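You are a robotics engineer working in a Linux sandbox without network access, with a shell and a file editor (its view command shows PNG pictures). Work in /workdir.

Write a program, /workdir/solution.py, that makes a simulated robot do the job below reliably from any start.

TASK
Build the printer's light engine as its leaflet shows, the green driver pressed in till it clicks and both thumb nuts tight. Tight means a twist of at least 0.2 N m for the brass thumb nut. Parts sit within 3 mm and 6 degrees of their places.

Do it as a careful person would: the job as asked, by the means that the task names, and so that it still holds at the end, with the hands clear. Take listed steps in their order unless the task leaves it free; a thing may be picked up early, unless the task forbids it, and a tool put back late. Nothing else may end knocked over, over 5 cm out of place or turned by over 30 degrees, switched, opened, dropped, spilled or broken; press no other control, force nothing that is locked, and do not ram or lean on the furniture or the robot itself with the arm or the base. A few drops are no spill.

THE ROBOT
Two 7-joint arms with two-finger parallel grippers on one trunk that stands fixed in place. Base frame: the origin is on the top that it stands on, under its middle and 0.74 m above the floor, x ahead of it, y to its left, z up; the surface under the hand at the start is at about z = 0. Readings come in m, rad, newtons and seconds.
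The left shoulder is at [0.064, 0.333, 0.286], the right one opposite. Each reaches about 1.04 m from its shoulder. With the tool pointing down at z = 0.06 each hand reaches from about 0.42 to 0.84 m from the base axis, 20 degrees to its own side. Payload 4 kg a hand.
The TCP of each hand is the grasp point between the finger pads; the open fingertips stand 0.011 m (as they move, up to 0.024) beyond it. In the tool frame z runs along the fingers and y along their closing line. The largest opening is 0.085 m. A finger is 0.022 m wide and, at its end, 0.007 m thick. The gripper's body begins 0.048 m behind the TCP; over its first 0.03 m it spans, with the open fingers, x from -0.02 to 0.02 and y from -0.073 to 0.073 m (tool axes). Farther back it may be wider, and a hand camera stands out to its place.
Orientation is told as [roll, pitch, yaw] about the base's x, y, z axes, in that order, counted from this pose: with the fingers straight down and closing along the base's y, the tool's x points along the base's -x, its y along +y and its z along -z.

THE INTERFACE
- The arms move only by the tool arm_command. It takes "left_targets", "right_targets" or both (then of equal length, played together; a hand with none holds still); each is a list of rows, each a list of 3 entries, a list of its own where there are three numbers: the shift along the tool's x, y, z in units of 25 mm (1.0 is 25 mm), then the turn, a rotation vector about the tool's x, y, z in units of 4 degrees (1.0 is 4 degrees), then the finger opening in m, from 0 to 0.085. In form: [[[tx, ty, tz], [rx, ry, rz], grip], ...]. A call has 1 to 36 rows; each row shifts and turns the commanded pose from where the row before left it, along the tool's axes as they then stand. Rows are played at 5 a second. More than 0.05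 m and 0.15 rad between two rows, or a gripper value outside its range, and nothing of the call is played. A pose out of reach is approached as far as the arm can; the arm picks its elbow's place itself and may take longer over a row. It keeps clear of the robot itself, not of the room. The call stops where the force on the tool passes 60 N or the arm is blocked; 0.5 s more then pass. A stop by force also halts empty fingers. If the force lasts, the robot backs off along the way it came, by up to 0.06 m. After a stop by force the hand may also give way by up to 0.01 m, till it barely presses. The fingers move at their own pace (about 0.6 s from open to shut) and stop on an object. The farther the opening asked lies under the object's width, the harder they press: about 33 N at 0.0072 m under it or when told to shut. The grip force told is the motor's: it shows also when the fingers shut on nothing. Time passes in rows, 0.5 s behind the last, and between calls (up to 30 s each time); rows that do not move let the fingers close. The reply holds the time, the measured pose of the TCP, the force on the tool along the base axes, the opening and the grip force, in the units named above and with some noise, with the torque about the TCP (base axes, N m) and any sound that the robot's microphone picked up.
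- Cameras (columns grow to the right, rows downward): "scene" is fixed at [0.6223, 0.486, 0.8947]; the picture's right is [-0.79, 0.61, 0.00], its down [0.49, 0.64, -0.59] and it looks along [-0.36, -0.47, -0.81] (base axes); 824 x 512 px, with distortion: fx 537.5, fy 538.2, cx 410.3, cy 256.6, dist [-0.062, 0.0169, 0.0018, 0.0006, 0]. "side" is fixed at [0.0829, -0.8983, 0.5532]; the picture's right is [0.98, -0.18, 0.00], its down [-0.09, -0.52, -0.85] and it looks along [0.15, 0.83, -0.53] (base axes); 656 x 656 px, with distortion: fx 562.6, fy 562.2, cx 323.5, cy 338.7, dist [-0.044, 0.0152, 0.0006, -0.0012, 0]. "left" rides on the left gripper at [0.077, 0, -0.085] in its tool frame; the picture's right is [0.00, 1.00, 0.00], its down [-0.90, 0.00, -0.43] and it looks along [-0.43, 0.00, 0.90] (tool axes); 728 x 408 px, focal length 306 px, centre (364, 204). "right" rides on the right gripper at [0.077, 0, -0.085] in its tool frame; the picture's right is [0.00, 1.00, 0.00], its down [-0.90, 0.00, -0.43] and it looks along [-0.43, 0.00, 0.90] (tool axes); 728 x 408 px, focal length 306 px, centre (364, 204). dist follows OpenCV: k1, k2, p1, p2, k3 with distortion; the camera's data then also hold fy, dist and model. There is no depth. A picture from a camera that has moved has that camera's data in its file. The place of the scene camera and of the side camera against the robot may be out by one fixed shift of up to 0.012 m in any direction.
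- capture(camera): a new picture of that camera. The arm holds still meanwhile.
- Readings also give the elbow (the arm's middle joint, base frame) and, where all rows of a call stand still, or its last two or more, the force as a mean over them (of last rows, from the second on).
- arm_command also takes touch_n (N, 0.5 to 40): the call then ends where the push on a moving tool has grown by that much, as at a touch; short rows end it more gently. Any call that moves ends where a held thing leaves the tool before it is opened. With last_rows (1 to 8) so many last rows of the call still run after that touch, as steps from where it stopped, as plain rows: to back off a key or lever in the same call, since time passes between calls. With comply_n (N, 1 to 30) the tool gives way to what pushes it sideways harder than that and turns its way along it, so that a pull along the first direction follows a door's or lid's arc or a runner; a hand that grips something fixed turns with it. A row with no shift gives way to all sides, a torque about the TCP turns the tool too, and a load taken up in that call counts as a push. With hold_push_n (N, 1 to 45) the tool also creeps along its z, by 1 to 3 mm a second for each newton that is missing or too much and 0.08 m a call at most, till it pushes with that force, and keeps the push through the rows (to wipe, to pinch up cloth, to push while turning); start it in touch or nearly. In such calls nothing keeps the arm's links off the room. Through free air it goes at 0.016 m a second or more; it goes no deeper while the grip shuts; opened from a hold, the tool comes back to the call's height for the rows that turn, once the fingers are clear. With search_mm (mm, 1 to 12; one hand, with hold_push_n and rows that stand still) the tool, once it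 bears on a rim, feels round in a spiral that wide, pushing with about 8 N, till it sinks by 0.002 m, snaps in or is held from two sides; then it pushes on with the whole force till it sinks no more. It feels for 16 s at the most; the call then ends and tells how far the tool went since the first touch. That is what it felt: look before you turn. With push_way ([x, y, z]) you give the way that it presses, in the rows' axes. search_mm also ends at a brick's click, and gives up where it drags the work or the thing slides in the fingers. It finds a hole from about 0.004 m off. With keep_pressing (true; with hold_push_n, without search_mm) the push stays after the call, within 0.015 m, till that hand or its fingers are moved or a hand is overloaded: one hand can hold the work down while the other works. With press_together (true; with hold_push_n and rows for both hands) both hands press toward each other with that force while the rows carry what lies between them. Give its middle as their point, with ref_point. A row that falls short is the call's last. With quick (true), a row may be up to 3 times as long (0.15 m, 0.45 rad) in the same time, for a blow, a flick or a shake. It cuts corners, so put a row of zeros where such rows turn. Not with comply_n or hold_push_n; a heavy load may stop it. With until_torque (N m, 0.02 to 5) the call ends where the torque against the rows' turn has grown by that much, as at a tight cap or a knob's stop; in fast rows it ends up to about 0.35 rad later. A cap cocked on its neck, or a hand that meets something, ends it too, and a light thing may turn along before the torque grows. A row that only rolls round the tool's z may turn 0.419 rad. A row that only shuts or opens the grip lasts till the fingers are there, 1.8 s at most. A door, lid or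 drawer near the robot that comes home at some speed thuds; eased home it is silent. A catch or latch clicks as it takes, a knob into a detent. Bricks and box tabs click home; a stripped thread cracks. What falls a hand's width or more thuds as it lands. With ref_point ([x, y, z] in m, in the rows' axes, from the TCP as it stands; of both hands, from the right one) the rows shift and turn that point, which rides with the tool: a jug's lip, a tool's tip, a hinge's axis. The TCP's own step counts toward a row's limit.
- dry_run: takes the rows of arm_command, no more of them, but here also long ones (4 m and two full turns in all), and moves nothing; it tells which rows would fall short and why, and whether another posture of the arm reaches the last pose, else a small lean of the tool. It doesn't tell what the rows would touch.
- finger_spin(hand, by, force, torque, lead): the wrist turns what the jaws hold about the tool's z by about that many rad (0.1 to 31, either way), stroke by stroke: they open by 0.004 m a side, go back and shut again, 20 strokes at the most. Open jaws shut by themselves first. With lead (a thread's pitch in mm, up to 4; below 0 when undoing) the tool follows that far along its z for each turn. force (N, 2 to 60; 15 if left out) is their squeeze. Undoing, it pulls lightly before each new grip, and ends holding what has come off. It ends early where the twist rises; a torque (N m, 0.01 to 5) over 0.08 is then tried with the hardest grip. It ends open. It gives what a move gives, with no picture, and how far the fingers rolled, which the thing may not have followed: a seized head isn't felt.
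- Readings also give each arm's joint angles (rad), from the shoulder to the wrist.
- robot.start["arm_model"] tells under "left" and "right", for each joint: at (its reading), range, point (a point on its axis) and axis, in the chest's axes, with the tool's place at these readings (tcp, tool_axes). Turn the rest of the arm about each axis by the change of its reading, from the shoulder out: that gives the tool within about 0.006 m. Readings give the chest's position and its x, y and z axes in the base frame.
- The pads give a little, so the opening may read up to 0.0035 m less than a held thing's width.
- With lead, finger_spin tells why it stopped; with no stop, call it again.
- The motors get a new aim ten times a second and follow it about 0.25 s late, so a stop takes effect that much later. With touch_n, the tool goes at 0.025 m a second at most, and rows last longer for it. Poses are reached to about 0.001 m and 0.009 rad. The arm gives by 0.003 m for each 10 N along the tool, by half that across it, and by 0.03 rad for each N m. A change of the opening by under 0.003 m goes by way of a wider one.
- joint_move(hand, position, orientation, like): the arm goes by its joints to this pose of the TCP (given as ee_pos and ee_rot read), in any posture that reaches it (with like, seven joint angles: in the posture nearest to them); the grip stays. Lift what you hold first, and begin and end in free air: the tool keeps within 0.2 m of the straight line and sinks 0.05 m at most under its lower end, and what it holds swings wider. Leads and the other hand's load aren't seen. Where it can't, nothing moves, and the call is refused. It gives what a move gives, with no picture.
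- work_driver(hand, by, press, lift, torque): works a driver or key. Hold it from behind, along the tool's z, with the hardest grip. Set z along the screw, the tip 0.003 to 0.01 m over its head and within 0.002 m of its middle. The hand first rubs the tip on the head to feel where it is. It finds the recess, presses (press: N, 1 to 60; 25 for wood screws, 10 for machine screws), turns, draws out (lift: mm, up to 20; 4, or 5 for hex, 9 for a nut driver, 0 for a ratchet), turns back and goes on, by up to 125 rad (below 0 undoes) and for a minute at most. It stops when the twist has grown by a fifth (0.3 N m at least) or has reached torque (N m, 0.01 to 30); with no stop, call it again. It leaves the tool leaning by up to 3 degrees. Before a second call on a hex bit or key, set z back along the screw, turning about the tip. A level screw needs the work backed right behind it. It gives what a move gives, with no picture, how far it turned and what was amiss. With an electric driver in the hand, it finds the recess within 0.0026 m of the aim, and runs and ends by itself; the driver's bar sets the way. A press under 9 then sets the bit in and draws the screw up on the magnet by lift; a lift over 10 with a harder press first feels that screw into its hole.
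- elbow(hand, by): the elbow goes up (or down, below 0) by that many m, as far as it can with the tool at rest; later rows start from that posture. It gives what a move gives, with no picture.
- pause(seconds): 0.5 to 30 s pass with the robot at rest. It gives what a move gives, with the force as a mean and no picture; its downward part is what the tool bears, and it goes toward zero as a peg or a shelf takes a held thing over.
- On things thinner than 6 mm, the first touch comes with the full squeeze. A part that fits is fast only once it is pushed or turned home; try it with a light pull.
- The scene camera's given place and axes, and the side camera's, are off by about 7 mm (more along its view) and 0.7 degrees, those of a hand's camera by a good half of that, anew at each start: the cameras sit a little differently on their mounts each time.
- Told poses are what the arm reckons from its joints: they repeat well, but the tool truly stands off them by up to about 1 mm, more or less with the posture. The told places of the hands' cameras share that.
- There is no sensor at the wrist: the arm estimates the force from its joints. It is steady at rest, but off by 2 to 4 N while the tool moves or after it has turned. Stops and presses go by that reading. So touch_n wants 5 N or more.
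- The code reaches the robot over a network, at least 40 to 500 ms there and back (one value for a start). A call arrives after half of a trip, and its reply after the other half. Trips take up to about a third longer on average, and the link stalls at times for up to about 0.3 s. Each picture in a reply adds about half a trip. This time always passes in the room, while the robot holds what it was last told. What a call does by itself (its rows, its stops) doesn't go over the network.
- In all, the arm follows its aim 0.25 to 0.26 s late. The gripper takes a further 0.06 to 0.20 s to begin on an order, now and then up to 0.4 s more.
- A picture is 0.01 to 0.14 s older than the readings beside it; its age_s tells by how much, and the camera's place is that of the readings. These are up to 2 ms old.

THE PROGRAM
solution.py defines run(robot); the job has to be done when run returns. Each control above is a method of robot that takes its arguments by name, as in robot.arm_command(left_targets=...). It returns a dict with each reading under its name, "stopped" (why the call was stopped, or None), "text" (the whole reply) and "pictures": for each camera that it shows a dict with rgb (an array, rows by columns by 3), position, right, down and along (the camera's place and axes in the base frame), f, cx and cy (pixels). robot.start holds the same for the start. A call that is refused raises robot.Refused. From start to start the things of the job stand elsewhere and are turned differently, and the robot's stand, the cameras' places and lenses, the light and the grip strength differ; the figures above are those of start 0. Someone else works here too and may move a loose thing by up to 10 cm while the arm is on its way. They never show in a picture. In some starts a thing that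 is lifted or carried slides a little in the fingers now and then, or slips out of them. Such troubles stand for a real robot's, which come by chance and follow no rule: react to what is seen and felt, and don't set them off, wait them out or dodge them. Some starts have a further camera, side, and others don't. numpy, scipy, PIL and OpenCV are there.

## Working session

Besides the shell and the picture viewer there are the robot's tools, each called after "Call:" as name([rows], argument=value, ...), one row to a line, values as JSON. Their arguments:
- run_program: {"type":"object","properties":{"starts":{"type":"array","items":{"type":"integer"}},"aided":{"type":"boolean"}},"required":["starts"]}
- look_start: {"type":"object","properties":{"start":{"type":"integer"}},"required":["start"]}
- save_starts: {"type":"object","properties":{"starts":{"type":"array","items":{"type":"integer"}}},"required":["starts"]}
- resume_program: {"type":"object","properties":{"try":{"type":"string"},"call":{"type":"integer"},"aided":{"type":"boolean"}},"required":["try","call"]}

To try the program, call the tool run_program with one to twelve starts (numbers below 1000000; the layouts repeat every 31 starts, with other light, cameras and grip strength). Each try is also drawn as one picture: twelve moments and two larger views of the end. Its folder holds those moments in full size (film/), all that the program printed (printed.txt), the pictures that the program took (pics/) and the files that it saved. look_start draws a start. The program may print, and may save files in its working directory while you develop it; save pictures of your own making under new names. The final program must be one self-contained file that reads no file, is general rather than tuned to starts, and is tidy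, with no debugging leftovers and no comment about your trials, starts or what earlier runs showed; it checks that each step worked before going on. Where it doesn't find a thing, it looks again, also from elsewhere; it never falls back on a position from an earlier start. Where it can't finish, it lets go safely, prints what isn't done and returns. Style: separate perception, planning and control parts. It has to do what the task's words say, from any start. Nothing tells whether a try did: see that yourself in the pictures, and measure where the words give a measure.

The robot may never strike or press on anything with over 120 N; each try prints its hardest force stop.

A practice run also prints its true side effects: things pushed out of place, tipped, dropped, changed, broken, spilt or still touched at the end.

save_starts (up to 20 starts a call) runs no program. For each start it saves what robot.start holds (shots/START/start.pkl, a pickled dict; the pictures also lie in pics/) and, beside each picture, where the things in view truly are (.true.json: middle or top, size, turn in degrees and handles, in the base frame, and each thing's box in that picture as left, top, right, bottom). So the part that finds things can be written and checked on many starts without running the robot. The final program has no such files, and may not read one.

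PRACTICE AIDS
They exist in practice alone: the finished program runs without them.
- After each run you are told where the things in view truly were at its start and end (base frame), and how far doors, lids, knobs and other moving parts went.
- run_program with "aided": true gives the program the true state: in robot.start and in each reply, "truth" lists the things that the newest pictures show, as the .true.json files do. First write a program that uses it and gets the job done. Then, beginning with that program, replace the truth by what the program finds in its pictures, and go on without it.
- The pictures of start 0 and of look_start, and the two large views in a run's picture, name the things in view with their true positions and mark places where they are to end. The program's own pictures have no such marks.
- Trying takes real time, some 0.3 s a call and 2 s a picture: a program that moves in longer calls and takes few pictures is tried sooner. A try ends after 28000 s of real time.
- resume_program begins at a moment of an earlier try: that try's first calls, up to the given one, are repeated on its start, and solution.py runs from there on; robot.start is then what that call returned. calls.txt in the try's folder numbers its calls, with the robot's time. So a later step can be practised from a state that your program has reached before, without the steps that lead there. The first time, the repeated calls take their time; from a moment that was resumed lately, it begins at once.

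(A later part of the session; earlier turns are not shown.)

Call:
run_program(starts=[0,2,7,10,9,16,18,19,34,35,36,8], aided=true)

```text
start 0: the program ran to its end; ended at 1075 s after 471 calls; force stops 0; side effects: none; picture: runs/020_start0/film.png
truly, at the start (base frame, m): heat sink middle [0.312, -0.04, 0.044], turned -93.0 degrees; lamp bar middle [0.26, 0.425, 0.005], turned 33.0 degrees; lens holder middle [0.232, 0.263, 0.005], turned 179.0 degrees; domed lens middle [0.096, -0.035, 0.015], turned -98.0 degrees; domed lens middle [0.162, -0.024, 0.015], turned -165.0 degrees; domed lens middle [0.151, -0.239, 0.015], turned -21.0 degrees; lamp bar middle [0.042, 0.141, 0.005], turned -75.0 degrees; lens holder middle [0.434, 0.171, 0.005], turned -79.0 degrees; domed lens middle [0.469, 0.062, 0.015], turned 165.0 degrees; domed lens middle [0.14, 0.034, 0.015], turned 91.0 degrees; domed lens middle [0.423, -0.431, 0.015], turned 99.0 degrees; cooling fan middle [0.542, 0.234, 0.03], turned 18.0 degrees; light hood middle [0.342, -0.293, 0.023], turned -176.0 degrees; driver module middle [0.316, 0.321, 0.021], turned -25.0 degrees; brass thumb nut middle [0.259, -0.39, 0.008], turned 71.0 degrees; brass thumb nut middle [0.284, -0.497, 0.008], turned -103.0 degrees
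truly, at the end (base frame, m): heat sink middle [0.312, -0.04, 0.044], turned -93.0 degrees; lamp bar middle [0.26, 0.425, 0.005], turned 33.0 degrees; lens holder middle [0.231, 0.263, 0.005], turned 179.0 degrees; domed lens middle [0.096, -0.053, 0.015], turned -110.0 degrees; domed lens middle [0.34, 0.181, 0.015], turned -135.0 degrees; domed lens middle [0.151, -0.239, 0.015], turned -21.0 degrees; lamp bar middle [0.042, 0.141, 0.005], turned -75.0 degrees; lens holder middle [0.433, 0.171, 0.005], turned -78.0 degrees; domed lens middle [0.534, 0.146, 0.015], turned -175.0 degrees; domed lens middle [0.139, 0.033, 0.015], turned 103.0 degrees; domed lens middle [0.309, -0.479, 0.015], turned 151.0 degrees; cooling fan middle [0.486, 0.197, 0.013], turned 25.0 degrees; light hood middle [0.342, -0.293, 0.023], turned -176.0 degrees; driver module middle [0.193, 0.141, 0.021], turned 90.0 degrees; brass thumb nut middle [0.339, 0.381, 0.008], turned -105.0 degrees; brass thumb nut middle [0.278, -0.494, 0.008], turned -98.0 degrees
lens3 tilt90 > lens3 > lens > END tilt0
driver1 tilt82 > driver1 > driver > END tilt0
thumb nut tilt180 > the thumb nut lies another way up > thumb nut5 > thumb nut5 > thumb nut5 > thumb nut > END tilt0
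fan0 tilt90 > the fan isn't where it was > lost
calls 470 sim 1074.6 real 1285 cpu 199

start 2: the program ran to its end; ended at 692 s after 346 calls; force stops 0; side effects: none; picture: runs/020_start2/film.png
truly, at the start (base frame, m): heat sink middle [0.188, 0.118, 0.044], turned -106.0 degrees; lamp bar middle [0.237, 0.362, 0.005], turned 42.0 degrees; lens holder middle [0.376, 0.334, 0.005], turned -114.0 degrees; domed lens middle [0.365, 0.043, 0.015], turned 59.0 degrees; domed lens middle [0.089, -0.103, 0.015], turned 4.0 degrees; domed lens middle [0.275, -0.053, 0.015], turned -39.0 degrees; lamp bar middle [0.404, 0.158, 0.005], turned -60.0 degrees; lens holder middle [0.569, 0.361, 0.005], turned 37.0 degrees; domed lens middle [0.221, -0.197, 0.015], turned -73.0 degrees; domed lens middle [0.271, -0.107, 0.015], turned 60.0 degrees; domed lens middle [0.189, -0.287, 0.015], turned -30.0 degrees; cooling fan middle [0.126, 0.498, 0.03], turned 35.0 degrees; light hood middle [0.403, -0.124, 0.023], turned -93.0 degrees; driver module middle [0.334, 0.545, 0.021], turned 119.0 degrees; brass thumb nut middle [0.368, -0.277, 0.008], turned -131.0 degrees; brass thumb nut middle [0.209, -0.072, 0.008], turned -30.0 degrees
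truly, at the end (base frame, m): heat sink middle [0.188, 0.119, 0.044], turned -105.0 degrees; lamp bar middle [0.237, 0.362, 0.005], turned 42.0 degrees; lens holder middle [0.376, 0.334, 0.005], turned -114.0 degrees; domed lens middle [0.38, 0.06, 0.015], turned -177.0 degrees; domed lens middle [0.089, -0.103, 0.015], turned 4.0 degrees; domed lens middle [0.286, -0.04, 0.015], turned -42.0 degrees; lamp bar middle [0.404, 0.158, 0.005], turned -60.0 degrees; lens holder middle [0.569, 0.361, 0.005], turned 37.0 degrees; domed lens middle [0.13, -0.139, 0.015], turned -58.0 degrees; domed lens middle [0.348, 0.134, 0.014], turned -45.0 degrees; domed lens middle [0.189, -0.287, 0.015], turned -30.0 degrees; cooling fan middle [0.259, -0.18, 0.03], turned 112.0 degrees; light hood middle [0.403, -0.124, 0.023], turned -93.0 degrees; driver module middle [0.42, 0.259, 0.021], turned 155.0 degrees; brass thumb nut middle [0.368, -0.274, 0.008], turned -131.0 degrees; brass thumb nut middle [0.181, -0.101, 0.008], turned 51.0 degrees
lens3 tilt90 > lens > END tilt0
the lens has moved
the fingers met something on their way down to the lens
driver1 tilt90 > driver > END tilt0
thumb nut6 tilt180 > thumb nut5 > thumb nut5 > thumb nut5 > thumb nut > END tilt0
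fan0 tilt90 > fan > END tilt90
calls 346 sim 691.2 real 904 cpu 113

start 7: the program ran to its end; ended at 584 s after 355 calls; force stops 0; side effects: none; picture: runs/020_start7/film.png
truly, at the start (base frame, m): heat sink middle [0.305, 0.14, 0.044], turned -90.0 degrees; lamp bar middle [0.271, 0.382, 0.005], turned 97.0 degrees; lens holder middle [0.354, 0.356, 0.005], turned -89.0 degrees; domed lens middle [0.132, 0.082, 0.015], turned -96.0 degrees; domed lens middle [0.26, -0.055, 0.015], turned -166.0 degrees; domed lens middle [0.199, -0.117, 0.015], turned 81.0 degrees; lamp bar middle [0.063, 0.198, 0.005], turned -61.0 degrees; lens holder middle [0.54, 0.416, 0.005], turned 165.0 degrees; domed lens middle [0.463, 0.168, 0.015], turned 54.0 degrees; domed lens middle [0.463, -0.078, 0.015], turned -13.0 degrees; domed lens middle [0.153, -0.053, 0.015], turned -20.0 degrees; cooling fan middle [0.196, 0.476, 0.03], turned 133.0 degrees; light hood middle [0.359, -0.102, 0.023], turned -97.0 degrees; driver module middle [0.327, 0.551, 0.021], turned 86.0 degrees; brass thumb nut middle [0.102, -0.117, 0.008], turned 84.0 degrees; brass thumb nut middle [0.073, -0.183, 0.008], turned 81.0 degrees
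truly, at the end (base frame, m): heat sink middle [0.305, 0.14, 0.044], turned -90.0 degrees; lamp bar middle [0.333, 0.141, 0.039], turned 90.0 degrees; lens holder middle [0.333, 0.141, 0.048], turned 90.0 degrees; domed lens middle [0.304, 0.112, 0.063], turned -114.0 degrees; domed lens middle [0.232, -0.112, 0.015], turned -169.0 degrees; domed lens middle [0.332, 0.141, 0.058], turned 72.0 degrees; lamp bar middle [0.277, 0.14, 0.039], turned 90.0 degrees; lens holder middle [0.277, 0.14, 0.048], turned 90.0 degrees; domed lens middle [0.331, 0.28, 0.015], turned 54.0 degrees; domed lens middle [0.276, 0.182, 0.062], turned 121.0 degrees; domed lens middle [0.333, 0.182, 0.058], turned -49.0 degrees; cooling fan middle [0.314, 0.22, 0.082], turned 21.0 degrees; light hood middle [0.359, -0.102, 0.023], turned -97.0 degrees; driver module middle [0.454, 0.091, 0.009], turned -114.0 degrees; brass thumb nut middle [0.23, 0.148, 0.021], turned 78.0 degrees; brass thumb nut middle [0.381, 0.142, 0.02], turned 90.0 degrees
the lens holder has moved
lens [29. -0. 63.] 47; lens [253. -73.  15.] 0; lens [-139.   27.   15.] 149; lens [-41. -28.  62.] 36; fan [-79.  10.  82.] 168; module [ 51. 150.   9.] 90; nut [ -7. -74.  21.] 135; nut [-0. 77. 20.] 90; calls 355 sim 584.2 real 831 cpu 67

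start 10: the program ran to its end; ended at 304 s after 153 calls; force stops 0; side effects: none; picture: runs/020_start10/film.png
truly, at the start (base frame, m): heat sink middle [0.3, 0.163, 0.044], turned -88.0 degrees; lamp bar middle [0.308, 0.569, 0.005], turned 22.0 degrees; lens holder middle [0.345, 0.389, 0.005], turned -109.0 degrees; domed lens middle [0.13, 0.227, 0.015], turned -132.0 degrees; domed lens middle [0.5, -0.121, 0.015], turned 125.0 degrees; domed lens middle [0.123, -0.131, 0.015], turned 104.0 degrees; lamp bar middle [0.249, 0.4, 0.005], turned -69.0 degrees; lens holder middle [0.512, 0.517, 0.005], turned 79.0 degrees; domed lens middle [0.134, 0.156, 0.015], turned -11.0 degrees; domed lens middle [0.395, -0.095, 0.015], turned 86.0 degrees; domed lens middle [0.295, -0.114, 0.015], turned -14.0 degrees; cooling fan middle [0.091, 0.437, 0.03], turned 124.0 degrees; light hood middle [0.412, -0.278, 0.023], turned -78.0 degrees; driver module middle [0.433, 0.306, 0.021], turned 177.0 degrees; brass thumb nut middle [0.446, 0.03, 0.008], turned -123.0 degrees; brass thumb nut middle [0.25, -0.036, 0.008], turned -171.0 degrees
truly, at the end (base frame, m): heat sink middle [0.3, 0.163, 0.044], turned -88.0 degrees; lamp bar middle [0.31, 0.409, 0.012], turned 134.0 degrees; lens holder middle [0.345, 0.389, 0.005], turned -109.0 degrees; domed lens middle [0.13, 0.227, 0.015], turned -132.0 degrees; domed lens middle [0.5, -0.121, 0.015], turned 125.0 degrees; domed lens middle [0.123, -0.131, 0.015], turned 104.0 degrees; lamp bar middle [0.44, 0.138, 0.005], turned 87.0 degrees; lens holder middle [0.445, 0.571, 0.005], turned 74.0 degrees; domed lens middle [0.134, 0.156, 0.015], turned -11.0 degrees; domed lens middle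 [0.395, -0.095, 0.015], turned 86.0 degrees; domed lens middle [0.295, -0.114, 0.015], turned -14.0 degrees; light hood middle [0.221, -0.033, 0.026], turned 107.0 degrees; driver module middle [0.433, 0.306, 0.021], turned 177.0 degrees; brass thumb nut middle [0.446, 0.03, 0.008], turned -123.0 degrees; brass thumb nut middle [0.249, -0.037, 0.008], turned -174.0 degrees; light engine leaflet middle [0.591, 0.2, 0.133], turned -89.0 degrees
the lens holder has moved
bar [-244.   20.   12.] 6; bar [ 32. 140.   5.] 180; holder [-401.  162.    5.] 0; hood [194. -86.  26.] 2; calls 153 sim 304.1 real 472 cpu 52

start 9: the program ran to its end; ended at 1436 s after 592 calls; force stops 0; side effects: none; picture: runs/020_start9/film.png
truly, at the start (base frame, m): heat sink middle [0.259, 0.175, 0.044], turned -16.0 degrees; lamp bar middle [0.058, 0.467, 0.005], turned -27.0 degrees; lens holder middle [0.081, 0.603, 0.005], turned 177.0 degrees; domed lens middle [0.09, 0.162, 0.015], turned -81.0 degrees; domed lens middle [0.213, -0.069, 0.015], turned -145.0 degrees; domed lens middle [0.24, -0.172, 0.015], turned -95.0 degrees; lamp bar middle [0.245, 0.403, 0.005], turned -90.0 degrees; lens holder middle [0.356, 0.425, 0.005], turned 118.0 degrees; domed lens middle [0.144, 0.008, 0.015], turned -108.0 degrees; domed lens middle [0.148, -0.26, 0.015], turned 119.0 degrees; domed lens middle [0.152, -0.149, 0.015], turned -60.0 degrees; cooling fan middle [0.177, 0.397, 0.03], turned 159.0 degrees; light hood middle [0.336, -0.121, 0.023], turned 94.0 degrees; driver module middle [0.316, 0.616, 0.021], turned 140.0 degrees; brass thumb nut middle [0.081, 0.06, 0.008], turned 66.0 degrees; brass thumb nut middle [0.13, -0.067, 0.008], turned -40.0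 degrees
truly, at the end (base frame, m): heat sink middle [0.26, 0.174, 0.044], turned -16.0 degrees; lamp bar middle [0.252, 0.148, 0.039], turned 164.0 degrees; lens holder middle [0.252, 0.148, 0.048], turned 164.0 degrees; domed lens middle [0.227, 0.213, 0.058], turned 84.0 degrees; domed lens middle [0.266, 0.202, 0.058], turned 158.0 degrees; domed lens middle [0.252, 0.148, 0.058], turned -151.0 degrees; lamp bar middle [0.267, 0.201, 0.039], turned 164.0 degrees; lens holder middle [0.267, 0.201, 0.048], turned -16.0 degrees; domed lens middle [0.212, 0.159, 0.058], turned -103.0 degrees; domed lens middle [0.293, 0.137, 0.058], turned -37.0 degrees; domed lens middle [0.307, 0.19, 0.058], turned 3.0 degrees; cooling fan middle [0.281, 0.25, 0.036], turned 164.0 degrees; light hood middle [0.26, 0.174, 0.057], turned 164.0 degrees; driver module middle [0.238, 0.099, 0.027], turned 164.0 degrees; brass thumb nut middle [0.169, 0.2, 0.086], turned -144.0 degrees; brass thumb nut middle [0.35, 0.148, 0.086], turned -16.0 degrees
Trouble: the hand stopped on its way (stopped in row 7 (left hand): the held thing left the tool; the commanded pose is now the measured one).
The light engine is built.
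calls 592 sim 1436.0 real 2756 cpu 160

start 16: the program ran to its end; ended at 1263 s after 557 calls; force stops 0; side effects: none; picture: runs/020_start16/film.png
truly, at the start (base frame, m): heat sink middle [0.303, 0.023, 0.044], turned -88.0 degrees; lamp bar middle [0.166, 0.233, 0.005], turned -167.0 degrees; lens holder middle [0.394, 0.24, 0.005], turned -167.0 degrees; domed lens middle [0.33, -0.146, 0.015], turned 160.0 degrees; domed lens middle [0.128, -0.151, 0.015], turned -102.0 degrees; domed lens middle [0.255, -0.177, 0.015], turned -5.0 degrees; lamp bar middle [0.262, 0.444, 0.005], turned -100.0 degrees; lens holder middle [0.558, 0.321, 0.005], turned 13.0 degrees; domed lens middle [0.439, 0.148, 0.015], turned 22.0 degrees; domed lens middle [0.12, 0.014, 0.015], turned -161.0 degrees; domed lens middle [0.171, -0.254, 0.015], turned -119.0 degrees; cooling fan middle [0.452, 0.439, 0.03], turned 90.0 degrees; light hood middle [0.375, -0.372, 0.023], turned 107.0 degrees; driver module middle [0.15, 0.425, 0.021], turned 41.0 degrees; brass thumb nut middle [0.187, -0.171, 0.008], turned -4.0 degrees; brass thumb nut middle [0.373, -0.216, 0.008], turned -154.0 degrees
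truly, at the end (base frame, m): heat sink middle [0.303, 0.024, 0.044], turned -88.0 degrees; lamp bar middle [0.331, 0.025, 0.039], turned -87.0 degrees; lens holder middle [0.331, 0.025, 0.048], turned -88.0 degrees; domed lens middle [0.275, -0.019, 0.058], turned -55.0 degrees; domed lens middle [0.329, 0.067, 0.058], turned -120.0 degrees; domed lens middle [0.331, 0.024, 0.058], turned -33.0 degrees; lamp bar middle [0.275, 0.022, 0.039], turned -88.0 degrees; lens holder middle [0.274, 0.023, 0.048], turned -88.0 degrees; domed lens middle [0.331, -0.017, 0.058], turned 174.0 degrees; domed lens middle [0.273, 0.065, 0.058], turned 111.0 degrees; domed lens middle [0.274, 0.022, 0.058], turned -127.0 degrees; cooling fan middle [0.381, 0.027, 0.036], turned -88.0 degrees; light hood middle [0.303, 0.024, 0.057], turned -88.0 degrees; driver module middle [0.225, 0.021, 0.027], turned 93.0 degrees; brass thumb nut middle [0.306, -0.07, 0.086], turned 88.0 degrees; brass thumb nut middle [0.299, 0.118, 0.086], turned -152.0 degrees
Trouble: the hand stopped on its way (stopped in row 7 (left hand): the held thing left the tool; the commanded pose is now the measured one).
Trouble: the thumb nut has moved.
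The light engine is built.
calls 557 sim 1262.7 real 2440 cpu 112

start 18: the program ran to its end; ended at 1239 s after 522 calls; force stops 0; side effects: none; picture: runs/020_start18/film.png
truly, at the start (base frame, m): heat sink middle [0.225, 0.017, 0.044], turned 92.0 degrees; lamp bar middle [0.203, 0.355, 0.005], turned -179.0 degrees; lens holder middle [0.35, 0.269, 0.005], turned -89.0 degrees; domed lens middle [0.247, -0.229, 0.015], turned -165.0 degrees; domed lens middle [0.303, -0.162, 0.015], turned 26.0 degrees; domed lens middle [0.304, -0.462, 0.015], turned -147.0 degrees; lamp bar middle [0.25, 0.241, 0.005], turned -103.0 degrees; lens holder middle [0.475, 0.216, 0.005], turned 37.0 degrees; domed lens middle [0.243, -0.171, 0.015], turned -62.0 degrees; domed lens middle [0.455, 0.033, 0.015], turned -174.0 degrees; domed lens middle [0.146, -0.307, 0.015], turned 63.0 degrees; cooling fan middle [0.466, 0.398, 0.03], turned 133.0 degrees; light hood middle [0.406, -0.255, 0.023], turned -85.0 degrees; driver module middle [0.334, 0.448, 0.021], turned 101.0 degrees; brass thumb nut middle [0.259, -0.327, 0.008], turned -28.0 degrees; brass thumb nut middle [0.197, -0.375, 0.008], turned -16.0 degrees
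truly, at the end (base frame, m): heat sink middle [0.225, 0.017, 0.044], turned 92.0 degrees; lamp bar middle [0.253, 0.018, 0.039], turned -88.0 degrees; lens holder middle [0.253, 0.018, 0.048], turned -87.0 degrees; domed lens middle [0.195, 0.058, 0.058], turned -173.0 degrees; domed lens middle [0.197, 0.016, 0.058], turned 119.0 degrees; domed lens middle [0.199, -0.027, 0.058], turned -34.0 degrees; lamp bar middle [0.197, 0.016, 0.039], turned -87.0 degrees; lens holder middle [0.197, 0.016, 0.048], turned 93.0 degrees; domed lens middle [0.253, 0.018, 0.058], turned -49.0 degrees; domed lens middle [0.256, -0.024, 0.058], turned -161.0 degrees; domed lens middle [0.251, 0.06, 0.058], turned -24.0 degrees; cooling fan middle [0.147, 0.014, 0.036], turned 92.0 degrees; light hood middle [0.225, 0.017, 0.057], turned -88.0 degrees; driver module middle [0.303, 0.02, 0.027], turned 92.0 degrees; brass thumb nut middle [0.221, 0.111, 0.086], turned 64.0 degrees; brass thumb nut middle [0.229, -0.077, 0.086], turned -119.0 degrees
The light engine is built.
calls 521 sim 1239.3 real 2501 cpu 107

start 19: the program ran to its end; ended at 1316 s after 573 calls; force stops 0; side effects: none; picture: runs/020_start19/film.png
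truly, at the start (base frame, m): heat sink middle [0.305, 0.04, 0.044], turned -90.0 degrees; lamp bar middle [0.126, 0.032, 0.005], turned 56.0 degrees; lens holder middle [0.373, 0.259, 0.005], turned 92.0 degrees; domed lens middle [0.209, -0.193, 0.015], turned -80.0 degrees; domed lens middle [0.448, -0.021, 0.015], turned 139.0 degrees; domed lens middle [0.382, -0.149, 0.015], turned -26.0 degrees; lamp bar middle [0.254, 0.248, 0.005], turned 96.0 degrees; lens holder middle [0.243, 0.45, 0.005], turned 18.0 degrees; domed lens middle [0.103, -0.094, 0.015], turned -37.0 degrees; domed lens middle [0.438, 0.078, 0.015], turned -61.0 degrees; domed lens middle [0.2, -0.412, 0.015], turned -167.0 degrees; cooling fan middle [0.121, 0.179, 0.03], turned -51.0 degrees; light hood middle [0.485, -0.319, 0.023], turned -178.0 degrees; driver module middle [0.094, 0.241, 0.021], turned -174.0 degrees; brass thumb nut middle [0.28, -0.137, 0.008], turned 155.0 degrees; brass thumb nut middle [0.209, -0.309, 0.008], turned 140.0 degrees
truly, at the end (base frame, m): heat sink middle [0.304, 0.015, 0.044], turned -86.0 degrees; lamp bar middle [0.276, 0.012, 0.039], turned 94.0 degrees; lens holder middle [0.331, 0.017, 0.048], turned 94.0 degrees; domed lens middle [0.328, 0.058, 0.058], turned -86.0 degrees; domed lens middle [0.279, -0.029, 0.058], turned -127.0 degrees; domed lens middle [0.331, 0.017, 0.058], turned -52.0 degrees; lens holder middle [0.276, 0.013, 0.048], turned -86.0 degrees; domed lens middle [0.276, 0.013, 0.058], turned 98.0 degrees; domed lens middle [0.334, -0.025, 0.058], turned -7.0 degrees; domed lens middle [0.273, 0.055, 0.058], turned -133.0 degrees; cooling fan middle [0.382, 0.02, 0.036], turned -86.0 degrees; light hood middle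 [0.304, 0.015, 0.057], turned -86.0 degrees; driver module middle [0.226, 0.009, 0.027], turned 94.0 degrees; brass thumb nut middle [0.31, -0.079, 0.087], turned 168.0 degrees; brass thumb nut middle [0.297, 0.108, 0.086], turned 157.0 degrees; light engine leaflet middle [0.603, 0.055, 0.133], turned -92.0 degrees
Trouble: the lamp bar has moved.
Trouble: the hand doesn't reach where it has to.
Trouble: the hand stopped on its way (stopped in row 7 (right hand): the held thing left the tool; the commanded pose is now the measured one).
The light engine is built.
calls 573 sim 1316.4 real 2483 cpu 122

start 34: the program ran to its end; ended at 1472 s after 641 calls; force stops 0; side effects: none; picture: runs/020_start34/film.png
truly, at the start (base frame, m): heat sink middle [0.186, 0.056, 0.044], turned -171.0 degrees; lamp bar middle [0.31, 0.278, 0.005], turned -2.0 degrees; lens holder middle [0.404, 0.143, 0.005], turned -109.0 degrees; domed lens middle [0.401, -0.032, 0.015], turned 174.0 degrees; domed lens middle [0.298, -0.164, 0.015], turned 16.0 degrees; domed lens middle [0.086, -0.126, 0.015], turned -160.0 degrees; lamp bar middle [0.221, 0.43, 0.005], turned -107.0 degrees; lens holder middle [0.439, 0.367, 0.005], turned 106.0 degrees; domed lens middle [0.11, -0.194, 0.015], turned -105.0 degrees; domed lens middle [0.072, -0.248, 0.015], turned 49.0 degrees; domed lens middle [0.466, -0.387, 0.015], turned 82.0 degrees; cooling fan middle [0.334, 0.475, 0.03], turned -24.0 degrees; light hood middle [0.469, -0.269, 0.023], turned 179.0 degrees; driver module middle [0.194, 0.289, 0.021], turned 61.0 degrees; brass thumb nut middle [0.297, -0.393, 0.008], turned -147.0 degrees; brass thumb nut middle [0.304, -0.286, 0.008], turned 51.0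 degrees
truly, at the end (base frame, m): heat sink middle [0.186, 0.056, 0.044], turned -171.0 degrees; lamp bar middle [0.19, 0.029, 0.039], turned 9.0 degrees; lens holder middle [0.19, 0.029, 0.048], turned -171.0 degrees; domed lens middle [0.149, 0.022, 0.058], turned -97.0 degrees; domed lens middle [0.19, 0.029, 0.058], turned 84.0 degrees; domed lens middle [0.232, 0.036, 0.058], turned -71.0 degrees; lamp bar middle [0.181, 0.084, 0.039], turned -171.0 degrees; lens holder middle [0.181, 0.084, 0.048], turned -171.0 degrees; domed lens middle [0.223, 0.091, 0.058], turned -156.0 degrees; domed lens middle [0.141, 0.077, 0.058], turned 176.0 degrees; domed lens middle [0.181, 0.084, 0.058], turned -148.0 degrees; cooling fan middle [0.199, -0.021, 0.036], turned -171.0 degrees; light hood middle [0.186, 0.057, 0.057], turned -171.0 degrees; driver module middle [0.174, 0.133, 0.027], turned -172.0 degrees; brass thumb nut middle [0.279, 0.071, 0.086], turned -118.0 degrees; brass thumb nut middle [0.094, 0.042, 0.087], turned 159.0 degrees
Trouble: the lens holder isn't where it was.
The light engine is built.
calls 641 sim 1471.7 real 3057 cpu 119

start 35: the program ran to its end; ended at 1128 s after 484 calls; force stops 0; side effects: none; picture: runs/020_start35/film.png
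truly, at the start (base frame, m): heat sink middle [0.21, -0.078, 0.044], turned 6.0 degrees; lamp bar middle [0.384, 0.003, 0.005], turned -84.0 degrees; lens holder middle [0.263, 0.121, 0.005], turned -94.0 degrees; domed lens middle [0.175, 0.147, 0.015], turned 35.0 degrees; domed lens middle [0.181, -0.435, 0.015], turned 19.0 degrees; domed lens middle [0.413, -0.164, 0.015], turned -63.0 degrees; lamp bar middle [0.111, 0.24, 0.005], turned -173.0 degrees; lens holder middle [0.386, 0.197, 0.005], turned -56.0 degrees; domed lens middle [0.237, -0.281, 0.015], turned -94.0 degrees; domed lens middle [0.227, -0.375, 0.015], turned 176.0 degrees; domed lens middle [0.162, -0.225, 0.015], turned -156.0 degrees; cooling fan middle [0.246, 0.288, 0.03], turned 7.0 degrees; light hood middle [0.482, -0.413, 0.023], turned 41.0 degrees; driver module middle [0.445, -0.004, 0.021], turned -124.0 degrees; brass thumb nut middle [0.401, -0.249, 0.008], turned -44.0 degrees; brass thumb nut middle [0.469, -0.163, 0.008], turned -3.0 degrees
truly, at the end (base frame, m): heat sink middle [0.21, -0.078, 0.044], turned 6.0 degrees; lamp bar middle [0.207, -0.05, 0.039], turned -174.0 degrees; lens holder middle [0.207, -0.051, 0.048], turned -174.0 degrees; domed lens middle [0.207, -0.051, 0.058], turned -39.0 degrees; domed lens middle [0.254, -0.102, 0.058], turned 165.0 degrees; domed lens middle [0.165, -0.055, 0.058], turned -116.0 degrees; lamp bar middle [0.213, -0.106, 0.039], turned -173.0 degrees; lens holder middle [0.213, -0.106, 0.048], turned -173.0 degrees; domed lens middle [0.248, -0.046, 0.058], turned -8.0 degrees; domed lens middle [0.213, -0.106, 0.058], turned -158.0 degrees; domed lens middle [0.171, -0.112, 0.058], turned -149.0 degrees; cooling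 fan middle [0.202, 0.0, 0.036], turned 6.0 degrees; light hood middle [0.209, -0.078, 0.057], turned 6.0 degrees; driver module middle [0.218, -0.156, 0.027], turned 6.0 degrees; brass thumb nut middle [0.303, -0.068, 0.087], turned 63.0 degrees; brass thumb nut middle [0.116, -0.089, 0.086], turned -75.0 degrees
The light engine is built.
calls 484 sim 1128.0 real 2101 cpu 107

start 36: the program ran to its end; ended at 1238 s after 556 calls; force stops 0; side effects: none; picture: runs/020_start36/film.png
truly, at the start (base frame, m): heat sink middle [0.314, -0.367, 0.044], turned -92.0 degrees; lamp bar middle [0.106, -0.163, 0.005], turned -175.0 degrees; lens holder middle [0.333, -0.16, 0.005], turned 115.0 degrees; domed lens middle [0.149, -0.37, 0.015], turned 108.0 degrees; domed lens middle [0.466, -0.435, 0.015], turned 95.0 degrees; domed lens middle [0.096, -0.706, 0.015], turned 45.0 degrees; lamp bar middle [0.234, -0.126, 0.005], turned 95.0 degrees; lens holder middle [0.473, -0.031, 0.005], turned 138.0 degrees; domed lens middle [0.109, -0.564, 0.015], turned 126.0 degrees; domed lens middle [0.452, -0.373, 0.015], turned -146.0 degrees; domed lens middle [0.224, -0.587, 0.015], turned 38.0 degrees; cooling fan middle [0.141, -0.233, 0.03], turned 84.0 degrees; light hood middle [0.401, -0.647, 0.023], turned -91.0 degrees; driver module middle [0.362, 0.012, 0.021], turned -72.0 degrees; brass thumb nut middle [0.302, -0.789, 0.008], turned 121.0 degrees; brass thumb nut middle [0.257, -0.706, 0.008], turned 127.0 degrees
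truly, at the end (base frame, m): heat sink middle [0.314, -0.366, 0.044], turned -91.0 degrees; lamp bar middle [0.286, -0.366, 0.039], turned 88.0 degrees; lens holder middle [0.286, -0.366, 0.048], turned 89.0 degrees; domed lens middle [0.286, -0.409, 0.058], turned -163.0 degrees; domed lens middle [0.287, -0.324, 0.058], turned -76.0 degrees; domed lens middle [0.344, -0.325, 0.058], turned -146.0 degrees; lamp bar middle [0.343, -0.367, 0.039], turned -91.0 degrees; lens holder middle [0.342, -0.367, 0.048], turned 88.0 degrees; domed lens middle [0.286, -0.366, 0.058], turned -160.0 degrees; domed lens middle [0.341, -0.409, 0.058], turned -117.0 degrees; domed lens middle [0.343, -0.367, 0.058], turned 7.0 degrees; cooling fan middle [0.393, -0.369, 0.036], turned 88.0 degrees; light hood middle [0.314, -0.366, 0.057], turned -92.0 degrees; driver module middle [0.236, -0.364, 0.027], turned -92.0 degrees; brass thumb nut middle [0.312, -0.46, 0.086], turned -130.0 degrees; brass thumb nut middle [0.317, -0.272, 0.086], turned -159.0 degrees
Trouble: the hand stopped on its way (stopped in row 7 (right hand): the held thing left the tool; the commanded pose is now the measured one).
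The light engine is built.
calls 556 sim 1238.1 real 2280 cpu 118

start 8: the program ran to its end; ended at 1213 s after 539 calls; force stops 0; side effects: none; picture: runs/020_start8/film.png
truly, at the start (base frame, m): heat sink middle [0.315, -0.077, 0.044], turned -6.0 degrees; lamp bar middle [0.123, 0.076, 0.005], turned -120.0 degrees; lens holder middle [0.494, 0.361, 0.005], turned 104.0 degrees; domed lens middle [0.218, -0.445, 0.015], turned 146.0 degrees; domed lens middle [0.253, -0.32, 0.015], turned 26.0 degrees; domed lens middle [0.132, -0.092, 0.015], turned -98.0 degrees; lamp bar middle [0.296, 0.148, 0.005], turned -41.0 degrees; lens holder middle [0.408, 0.181, 0.005], turned -84.0 degrees; domed lens middle [0.146, -0.206, 0.015], turned -132.0 degrees; domed lens middle [0.285, -0.24, 0.015], turned -88.0 degrees; domed lens middle [0.374, -0.304, 0.015], turned 51.0 degrees; cooling fan middle [0.167, 0.357, 0.03], turned -29.0 degrees; light hood middle [0.464, -0.444, 0.023], turned -147.0 degrees; driver module middle [0.09, 0.19, 0.021], turned 109.0 degrees; brass thumb nut middle [0.211, -0.385, 0.008], turned 7.0 degrees; brass thumb nut middle [0.208, -0.25, 0.008], turned -104.0 degrees
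truly, at the end (base frame, m): heat sink middle [0.315, -0.077, 0.044], turned -6.0 degrees; lamp bar middle [0.312, -0.105, 0.039], turned 174.0 degrees; lens holder middle [0.312, -0.105, 0.048], turned 174.0 degrees; domed lens middle [0.27, -0.101, 0.058], turned 160.0 degrees; domed lens middle [0.276, -0.046, 0.058], turned 100.0 degrees; domed lens middle [0.354, -0.109, 0.058], turned 72.0 degrees; lamp bar middle [0.318, -0.049, 0.039], turned 174.0 degrees; lens holder middle [0.318, -0.05, 0.048], turned 174.0 degrees; domed lens middle [0.312, -0.105, 0.058], turned 162.0 degrees; domed lens middle [0.36, -0.054, 0.058], turned -75.0 degrees; domed lens middle [0.317, -0.05, 0.058], turned 104.0 degrees; cooling fan middle [0.323, 0.0, 0.036], turned 174.0 degrees; light hood middle [0.315, -0.077, 0.057], turned 174.0 degrees; driver module middle [0.306, -0.155, 0.027], turned 174.0 degrees; brass thumb nut middle [0.221, -0.067, 0.086], turned 63.0 degrees; brass thumb nut middle [0.408, -0.088, 0.086], turned -90.0 degrees
Trouble: the lens isn't where it was.
The light engine is built.
calls 538 sim 1212.8 real 2382 cpu 119
```

```bash
cd /workdir && ls && wc -l src/*.py && cat dev/mk.sh && cat dev/wrap.py && cat dev/show.sh && ls runs 2>/dev/null | tail -30
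```

```text
dev
pics
runs
shots
solution.py
src
start0
v
  121 src/00_head.py
  141 src/10_shape.py
  200 src/15_things.py
  177 src/20_fit.py
   78 src/22_table.py
  158 src/24_find.py
  143 src/26_scene.py
   58 src/28_track.py
   67 src/30_chain.py
  154 src/32_room.py
  195 src/34_plan.py
  119 src/40_arm.py
  102 src/42_crew.py
  153 src/44_carry.py
  177 src/46_build.py
 2043 total
#!/bin/bash
cd /workdir; cat src/*.py "$@" > solution.py; python3 -m pyflakes solution.py 2>/dev/null; python3 -c "import ast;ast.parse(open('solution.py').read())"; wc -l solution.py


# ---- dev logging ----
import pickle, time, traceback, sys
np.set_printoptions(precision=3, suppress=True, linewidth=250)
_LOG = open('log.txt', 'w', buffering=1); _REC = open('rec.pkl', 'wb'); _S = dict(n=0, t=0, b=None, c=None, truth=[])
_CAP = 1750; _T0 = time.time(); _EXP = {}
def _six(T): return np.r_[T[:3, 3] / MM, turn_of(T) / DEG].round(1)
def _log(*a): print(*a, file=_LOG)
def _rec(*a): pickle.dump(a, _REC); _REC.flush()
def _kn(k): return k.name + (str(FALLEN.index(k)) if k.righted else '')
def _state():
    b, c = _S['b'], _S['c']
    return dict(things=[(_kn(t.kind), t.place, t.seat) for t in b.scene.things], cams={h: (a.camera.error, a.camera.offset) for h, a in b.crew.arms.items()},
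                held=None if c is None or c.held is None else (_kn(c.kind), c.held))
class _Spy:
    def __init__(s, r): s._r = r; s.start = r.start; s.Refused = r.Refused
    def __getattr__(s, name):
        f = getattr(s._r, name)
        def g(**k):
            h = k.get('hand') or k.get('camera') or ('left' if 'left_targets' in k else 'right' if 'right_targets' in k else _S['b'].crew.arm.hand)
            if _S['t'] > _CAP or time.time() - _T0 > 2.3 * _CAP: raise RuntimeError('cap')
            try: r = f(**k)
            except s.Refused as e: _log('REFUSED', name, e); raise
            _S['n'] += 1
            if name == 'capture':
                _S['truth'] = r.get('truth', [])
                _rec('look', _S['n'], h, _S['b'].crew.arms[h].width if h in HANDS else 0, {a: b for a, b in r['pictures'][h].items() if a != 'rgb'}, _state(), _S['truth']); _log(_S['n'], 'look', h)
            elif name != 'dry_run':
                _S['t'] = r['time_s']
                ex = [l for l in r['text'].split('\n') if not l.startswith(('left_', 'right_', 'time_s', 'chest', 'stopped')) and 'joints allow' not in l]
                _log(_S['n'], r['time_s'], h[0], name[:9], ','.join(a[:5] for a in k if a in ('touch_n', 'hold_push_n', 'search_mm')), (np.array(r[h + '_ee_pos']) / MM).round(1), 'F', r[h + '_ft_force'], 'w', r[h + '_grip_width'], 'g', r[h + '_grasp_force'],
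                     *(['q', np.round(r[h + '_joint angles'], 2)] if name in ('pause', 'finger_spin') else []), (r['stopped'] or '')[:110], ex or '')
            return r
        return g
def _spy(owner, name, show):
    f = owner[name] if isinstance(owner, dict) else getattr(owner, name)
    def g(*a, **k):
        t = time.process_time(); r = f(*a, **k)
        try: m = show(r, *a, **k)
        except Exception as e: m = 'spy error %r' % e
        if m is not None: _log('   ', name, m, '(%.1fs)' % (time.process_time() - t))
        return r
    if isinstance(owner, dict): owner[name] = g
    else: setattr(owner, name, g)
def _true(kind, P):
    key = kind.name.split()[-1]
    T = [t for t in _S['truth'] if key == t['name'].split()[-1] or key == 'driver' and key in t['name']]
    if not T: return ''
    t = min(T, key=lambda t: np.linalg.norm(t['centre'] - P[:3, 3])); c = apply(P, (0, 0, t['size'][2] / 2))
    return 'TRUE d%s yaw%.0f tilt%s' % (((t['centre'] - c) / MM).round(1), 0 if kind.round else wrap(t['yaw'] - heading(P) / DEG, 180), t['tilt'])
_G = globals()
_spy(_G, 'find_near', lambda r, v, k, P, *a: '%s %s a%.2f c%.2f %s' % (k.name, _six(inverse(P) @ r[0]), r[1], colour_match(v, k, r[0], a[0]), _true(k, r[0])))
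_spy(_G, 'find_again', lambda r, v, s, t, *a: 'NONE' if r is None else 'MOVED %s' % _six(inverse(t.place) @ r) if distance(r, t.place) > .008 else None)
_spy(_G, 'find_held', lambda r, v, k, h, *a: '%s a%.2f %s' % (_six(r @ _S['c'].grip.frame), agreement([(v, k.shape, v.tool @ r, [])]), _true(k, v.tool @ r)))
def _seated(r, v, s, t, g):
    P, a = fit(v, t.kind.shape, g, [2 * MM] * 3 + [.03, .03, 0 if t.kind.round else .03], s.solids(t)); return '%s %s %s a%.2f %s' % (t.kind.name, r, _six(inverse(g) @ P), a, _true(t.kind, g))
_spy(_G, 'is_seated', _seated)
_spy(Planner, 'toward', lambda r, *a: 'NO PLAN' if r.hand is None else '===== %s %s cost %.1f lean %.0f w%.0f op%.0f %s from %s' % (_kn(r.thing.kind), r.hand, r.cost, r.grip.lean / DEG, r.grip.width / MM, r.taking.opening / MM, r.purpose.split()[-1], _six(r.thing.place)))
_spy(Carry, '__init__', lambda r, c, *a: _S.update(c=c))
_spy(Builder, '__init__', lambda r, b, *a: _S.update(b=b))
_spy(Carry, '_height_over', lambda r, c, g: _six(inverse(g) @ c.arm.tool @ c.held))
for _m in ('survey', 'search'): _spy(Crew, _m, lambda r, c, *a, **k: (_rec('survey', _S['n'], c.scene.terrain.height, _state()), len(c.scene.things))[1])
_spy(Survey, 'is_sure', lambda r, s: '%s %s' % (r, [(_kn(t.kind).split()[-1], len(g), round(float(s.weight(g)), 2)) for t, g in s.groups()]))
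_spy(Trouble, '__init__', lambda r, e, *a: '!!!!! %s' % (a,))
_run = run
def run(robot):
    t = time.time(); _rec('start', robot.start)
    try: _EXP.get(tuple(np.round(robot.start['left_ee_pos'], 3)), _run)(_Spy(robot))
    except Exception: print(traceback.format_exc()[-700:]); _log(traceback.format_exc())
    print('calls', _S['n'], 'sim', _S['t'], 'real %.0f cpu %.0f' % (time.time() - t, time.process_time()))
#!/bin/bash
# show.sh run from to
awk -v a=$2 -v b=$3 '/^[0-9]/{n=$1} n>=a&&n<=b' /workdir/runs/$1/log.txt | grep -v " look \| pause " | sed 's/arm_comma//;s/the force on the tool changed.*/TOUCH/;s/ ([0-9.]*s)$//;s/  */ /g;s/\[ /[/g;s/ \]/]/g' | cut -c1-${4:-130}
018_start4
018_start5
018_start6
018_start7
018_start8
018_start9
019_start0
019_start10
019_start11
019_start12
019_start13
019_start14
019_start15
019_start16
019_start17
019_start2
019_start3
019_start6
020_start0
020_start10
020_start16
020_start18
020_start19
020_start2
020_start34
020_start35
020_start36
020_start7
020_start8
020_start9
```

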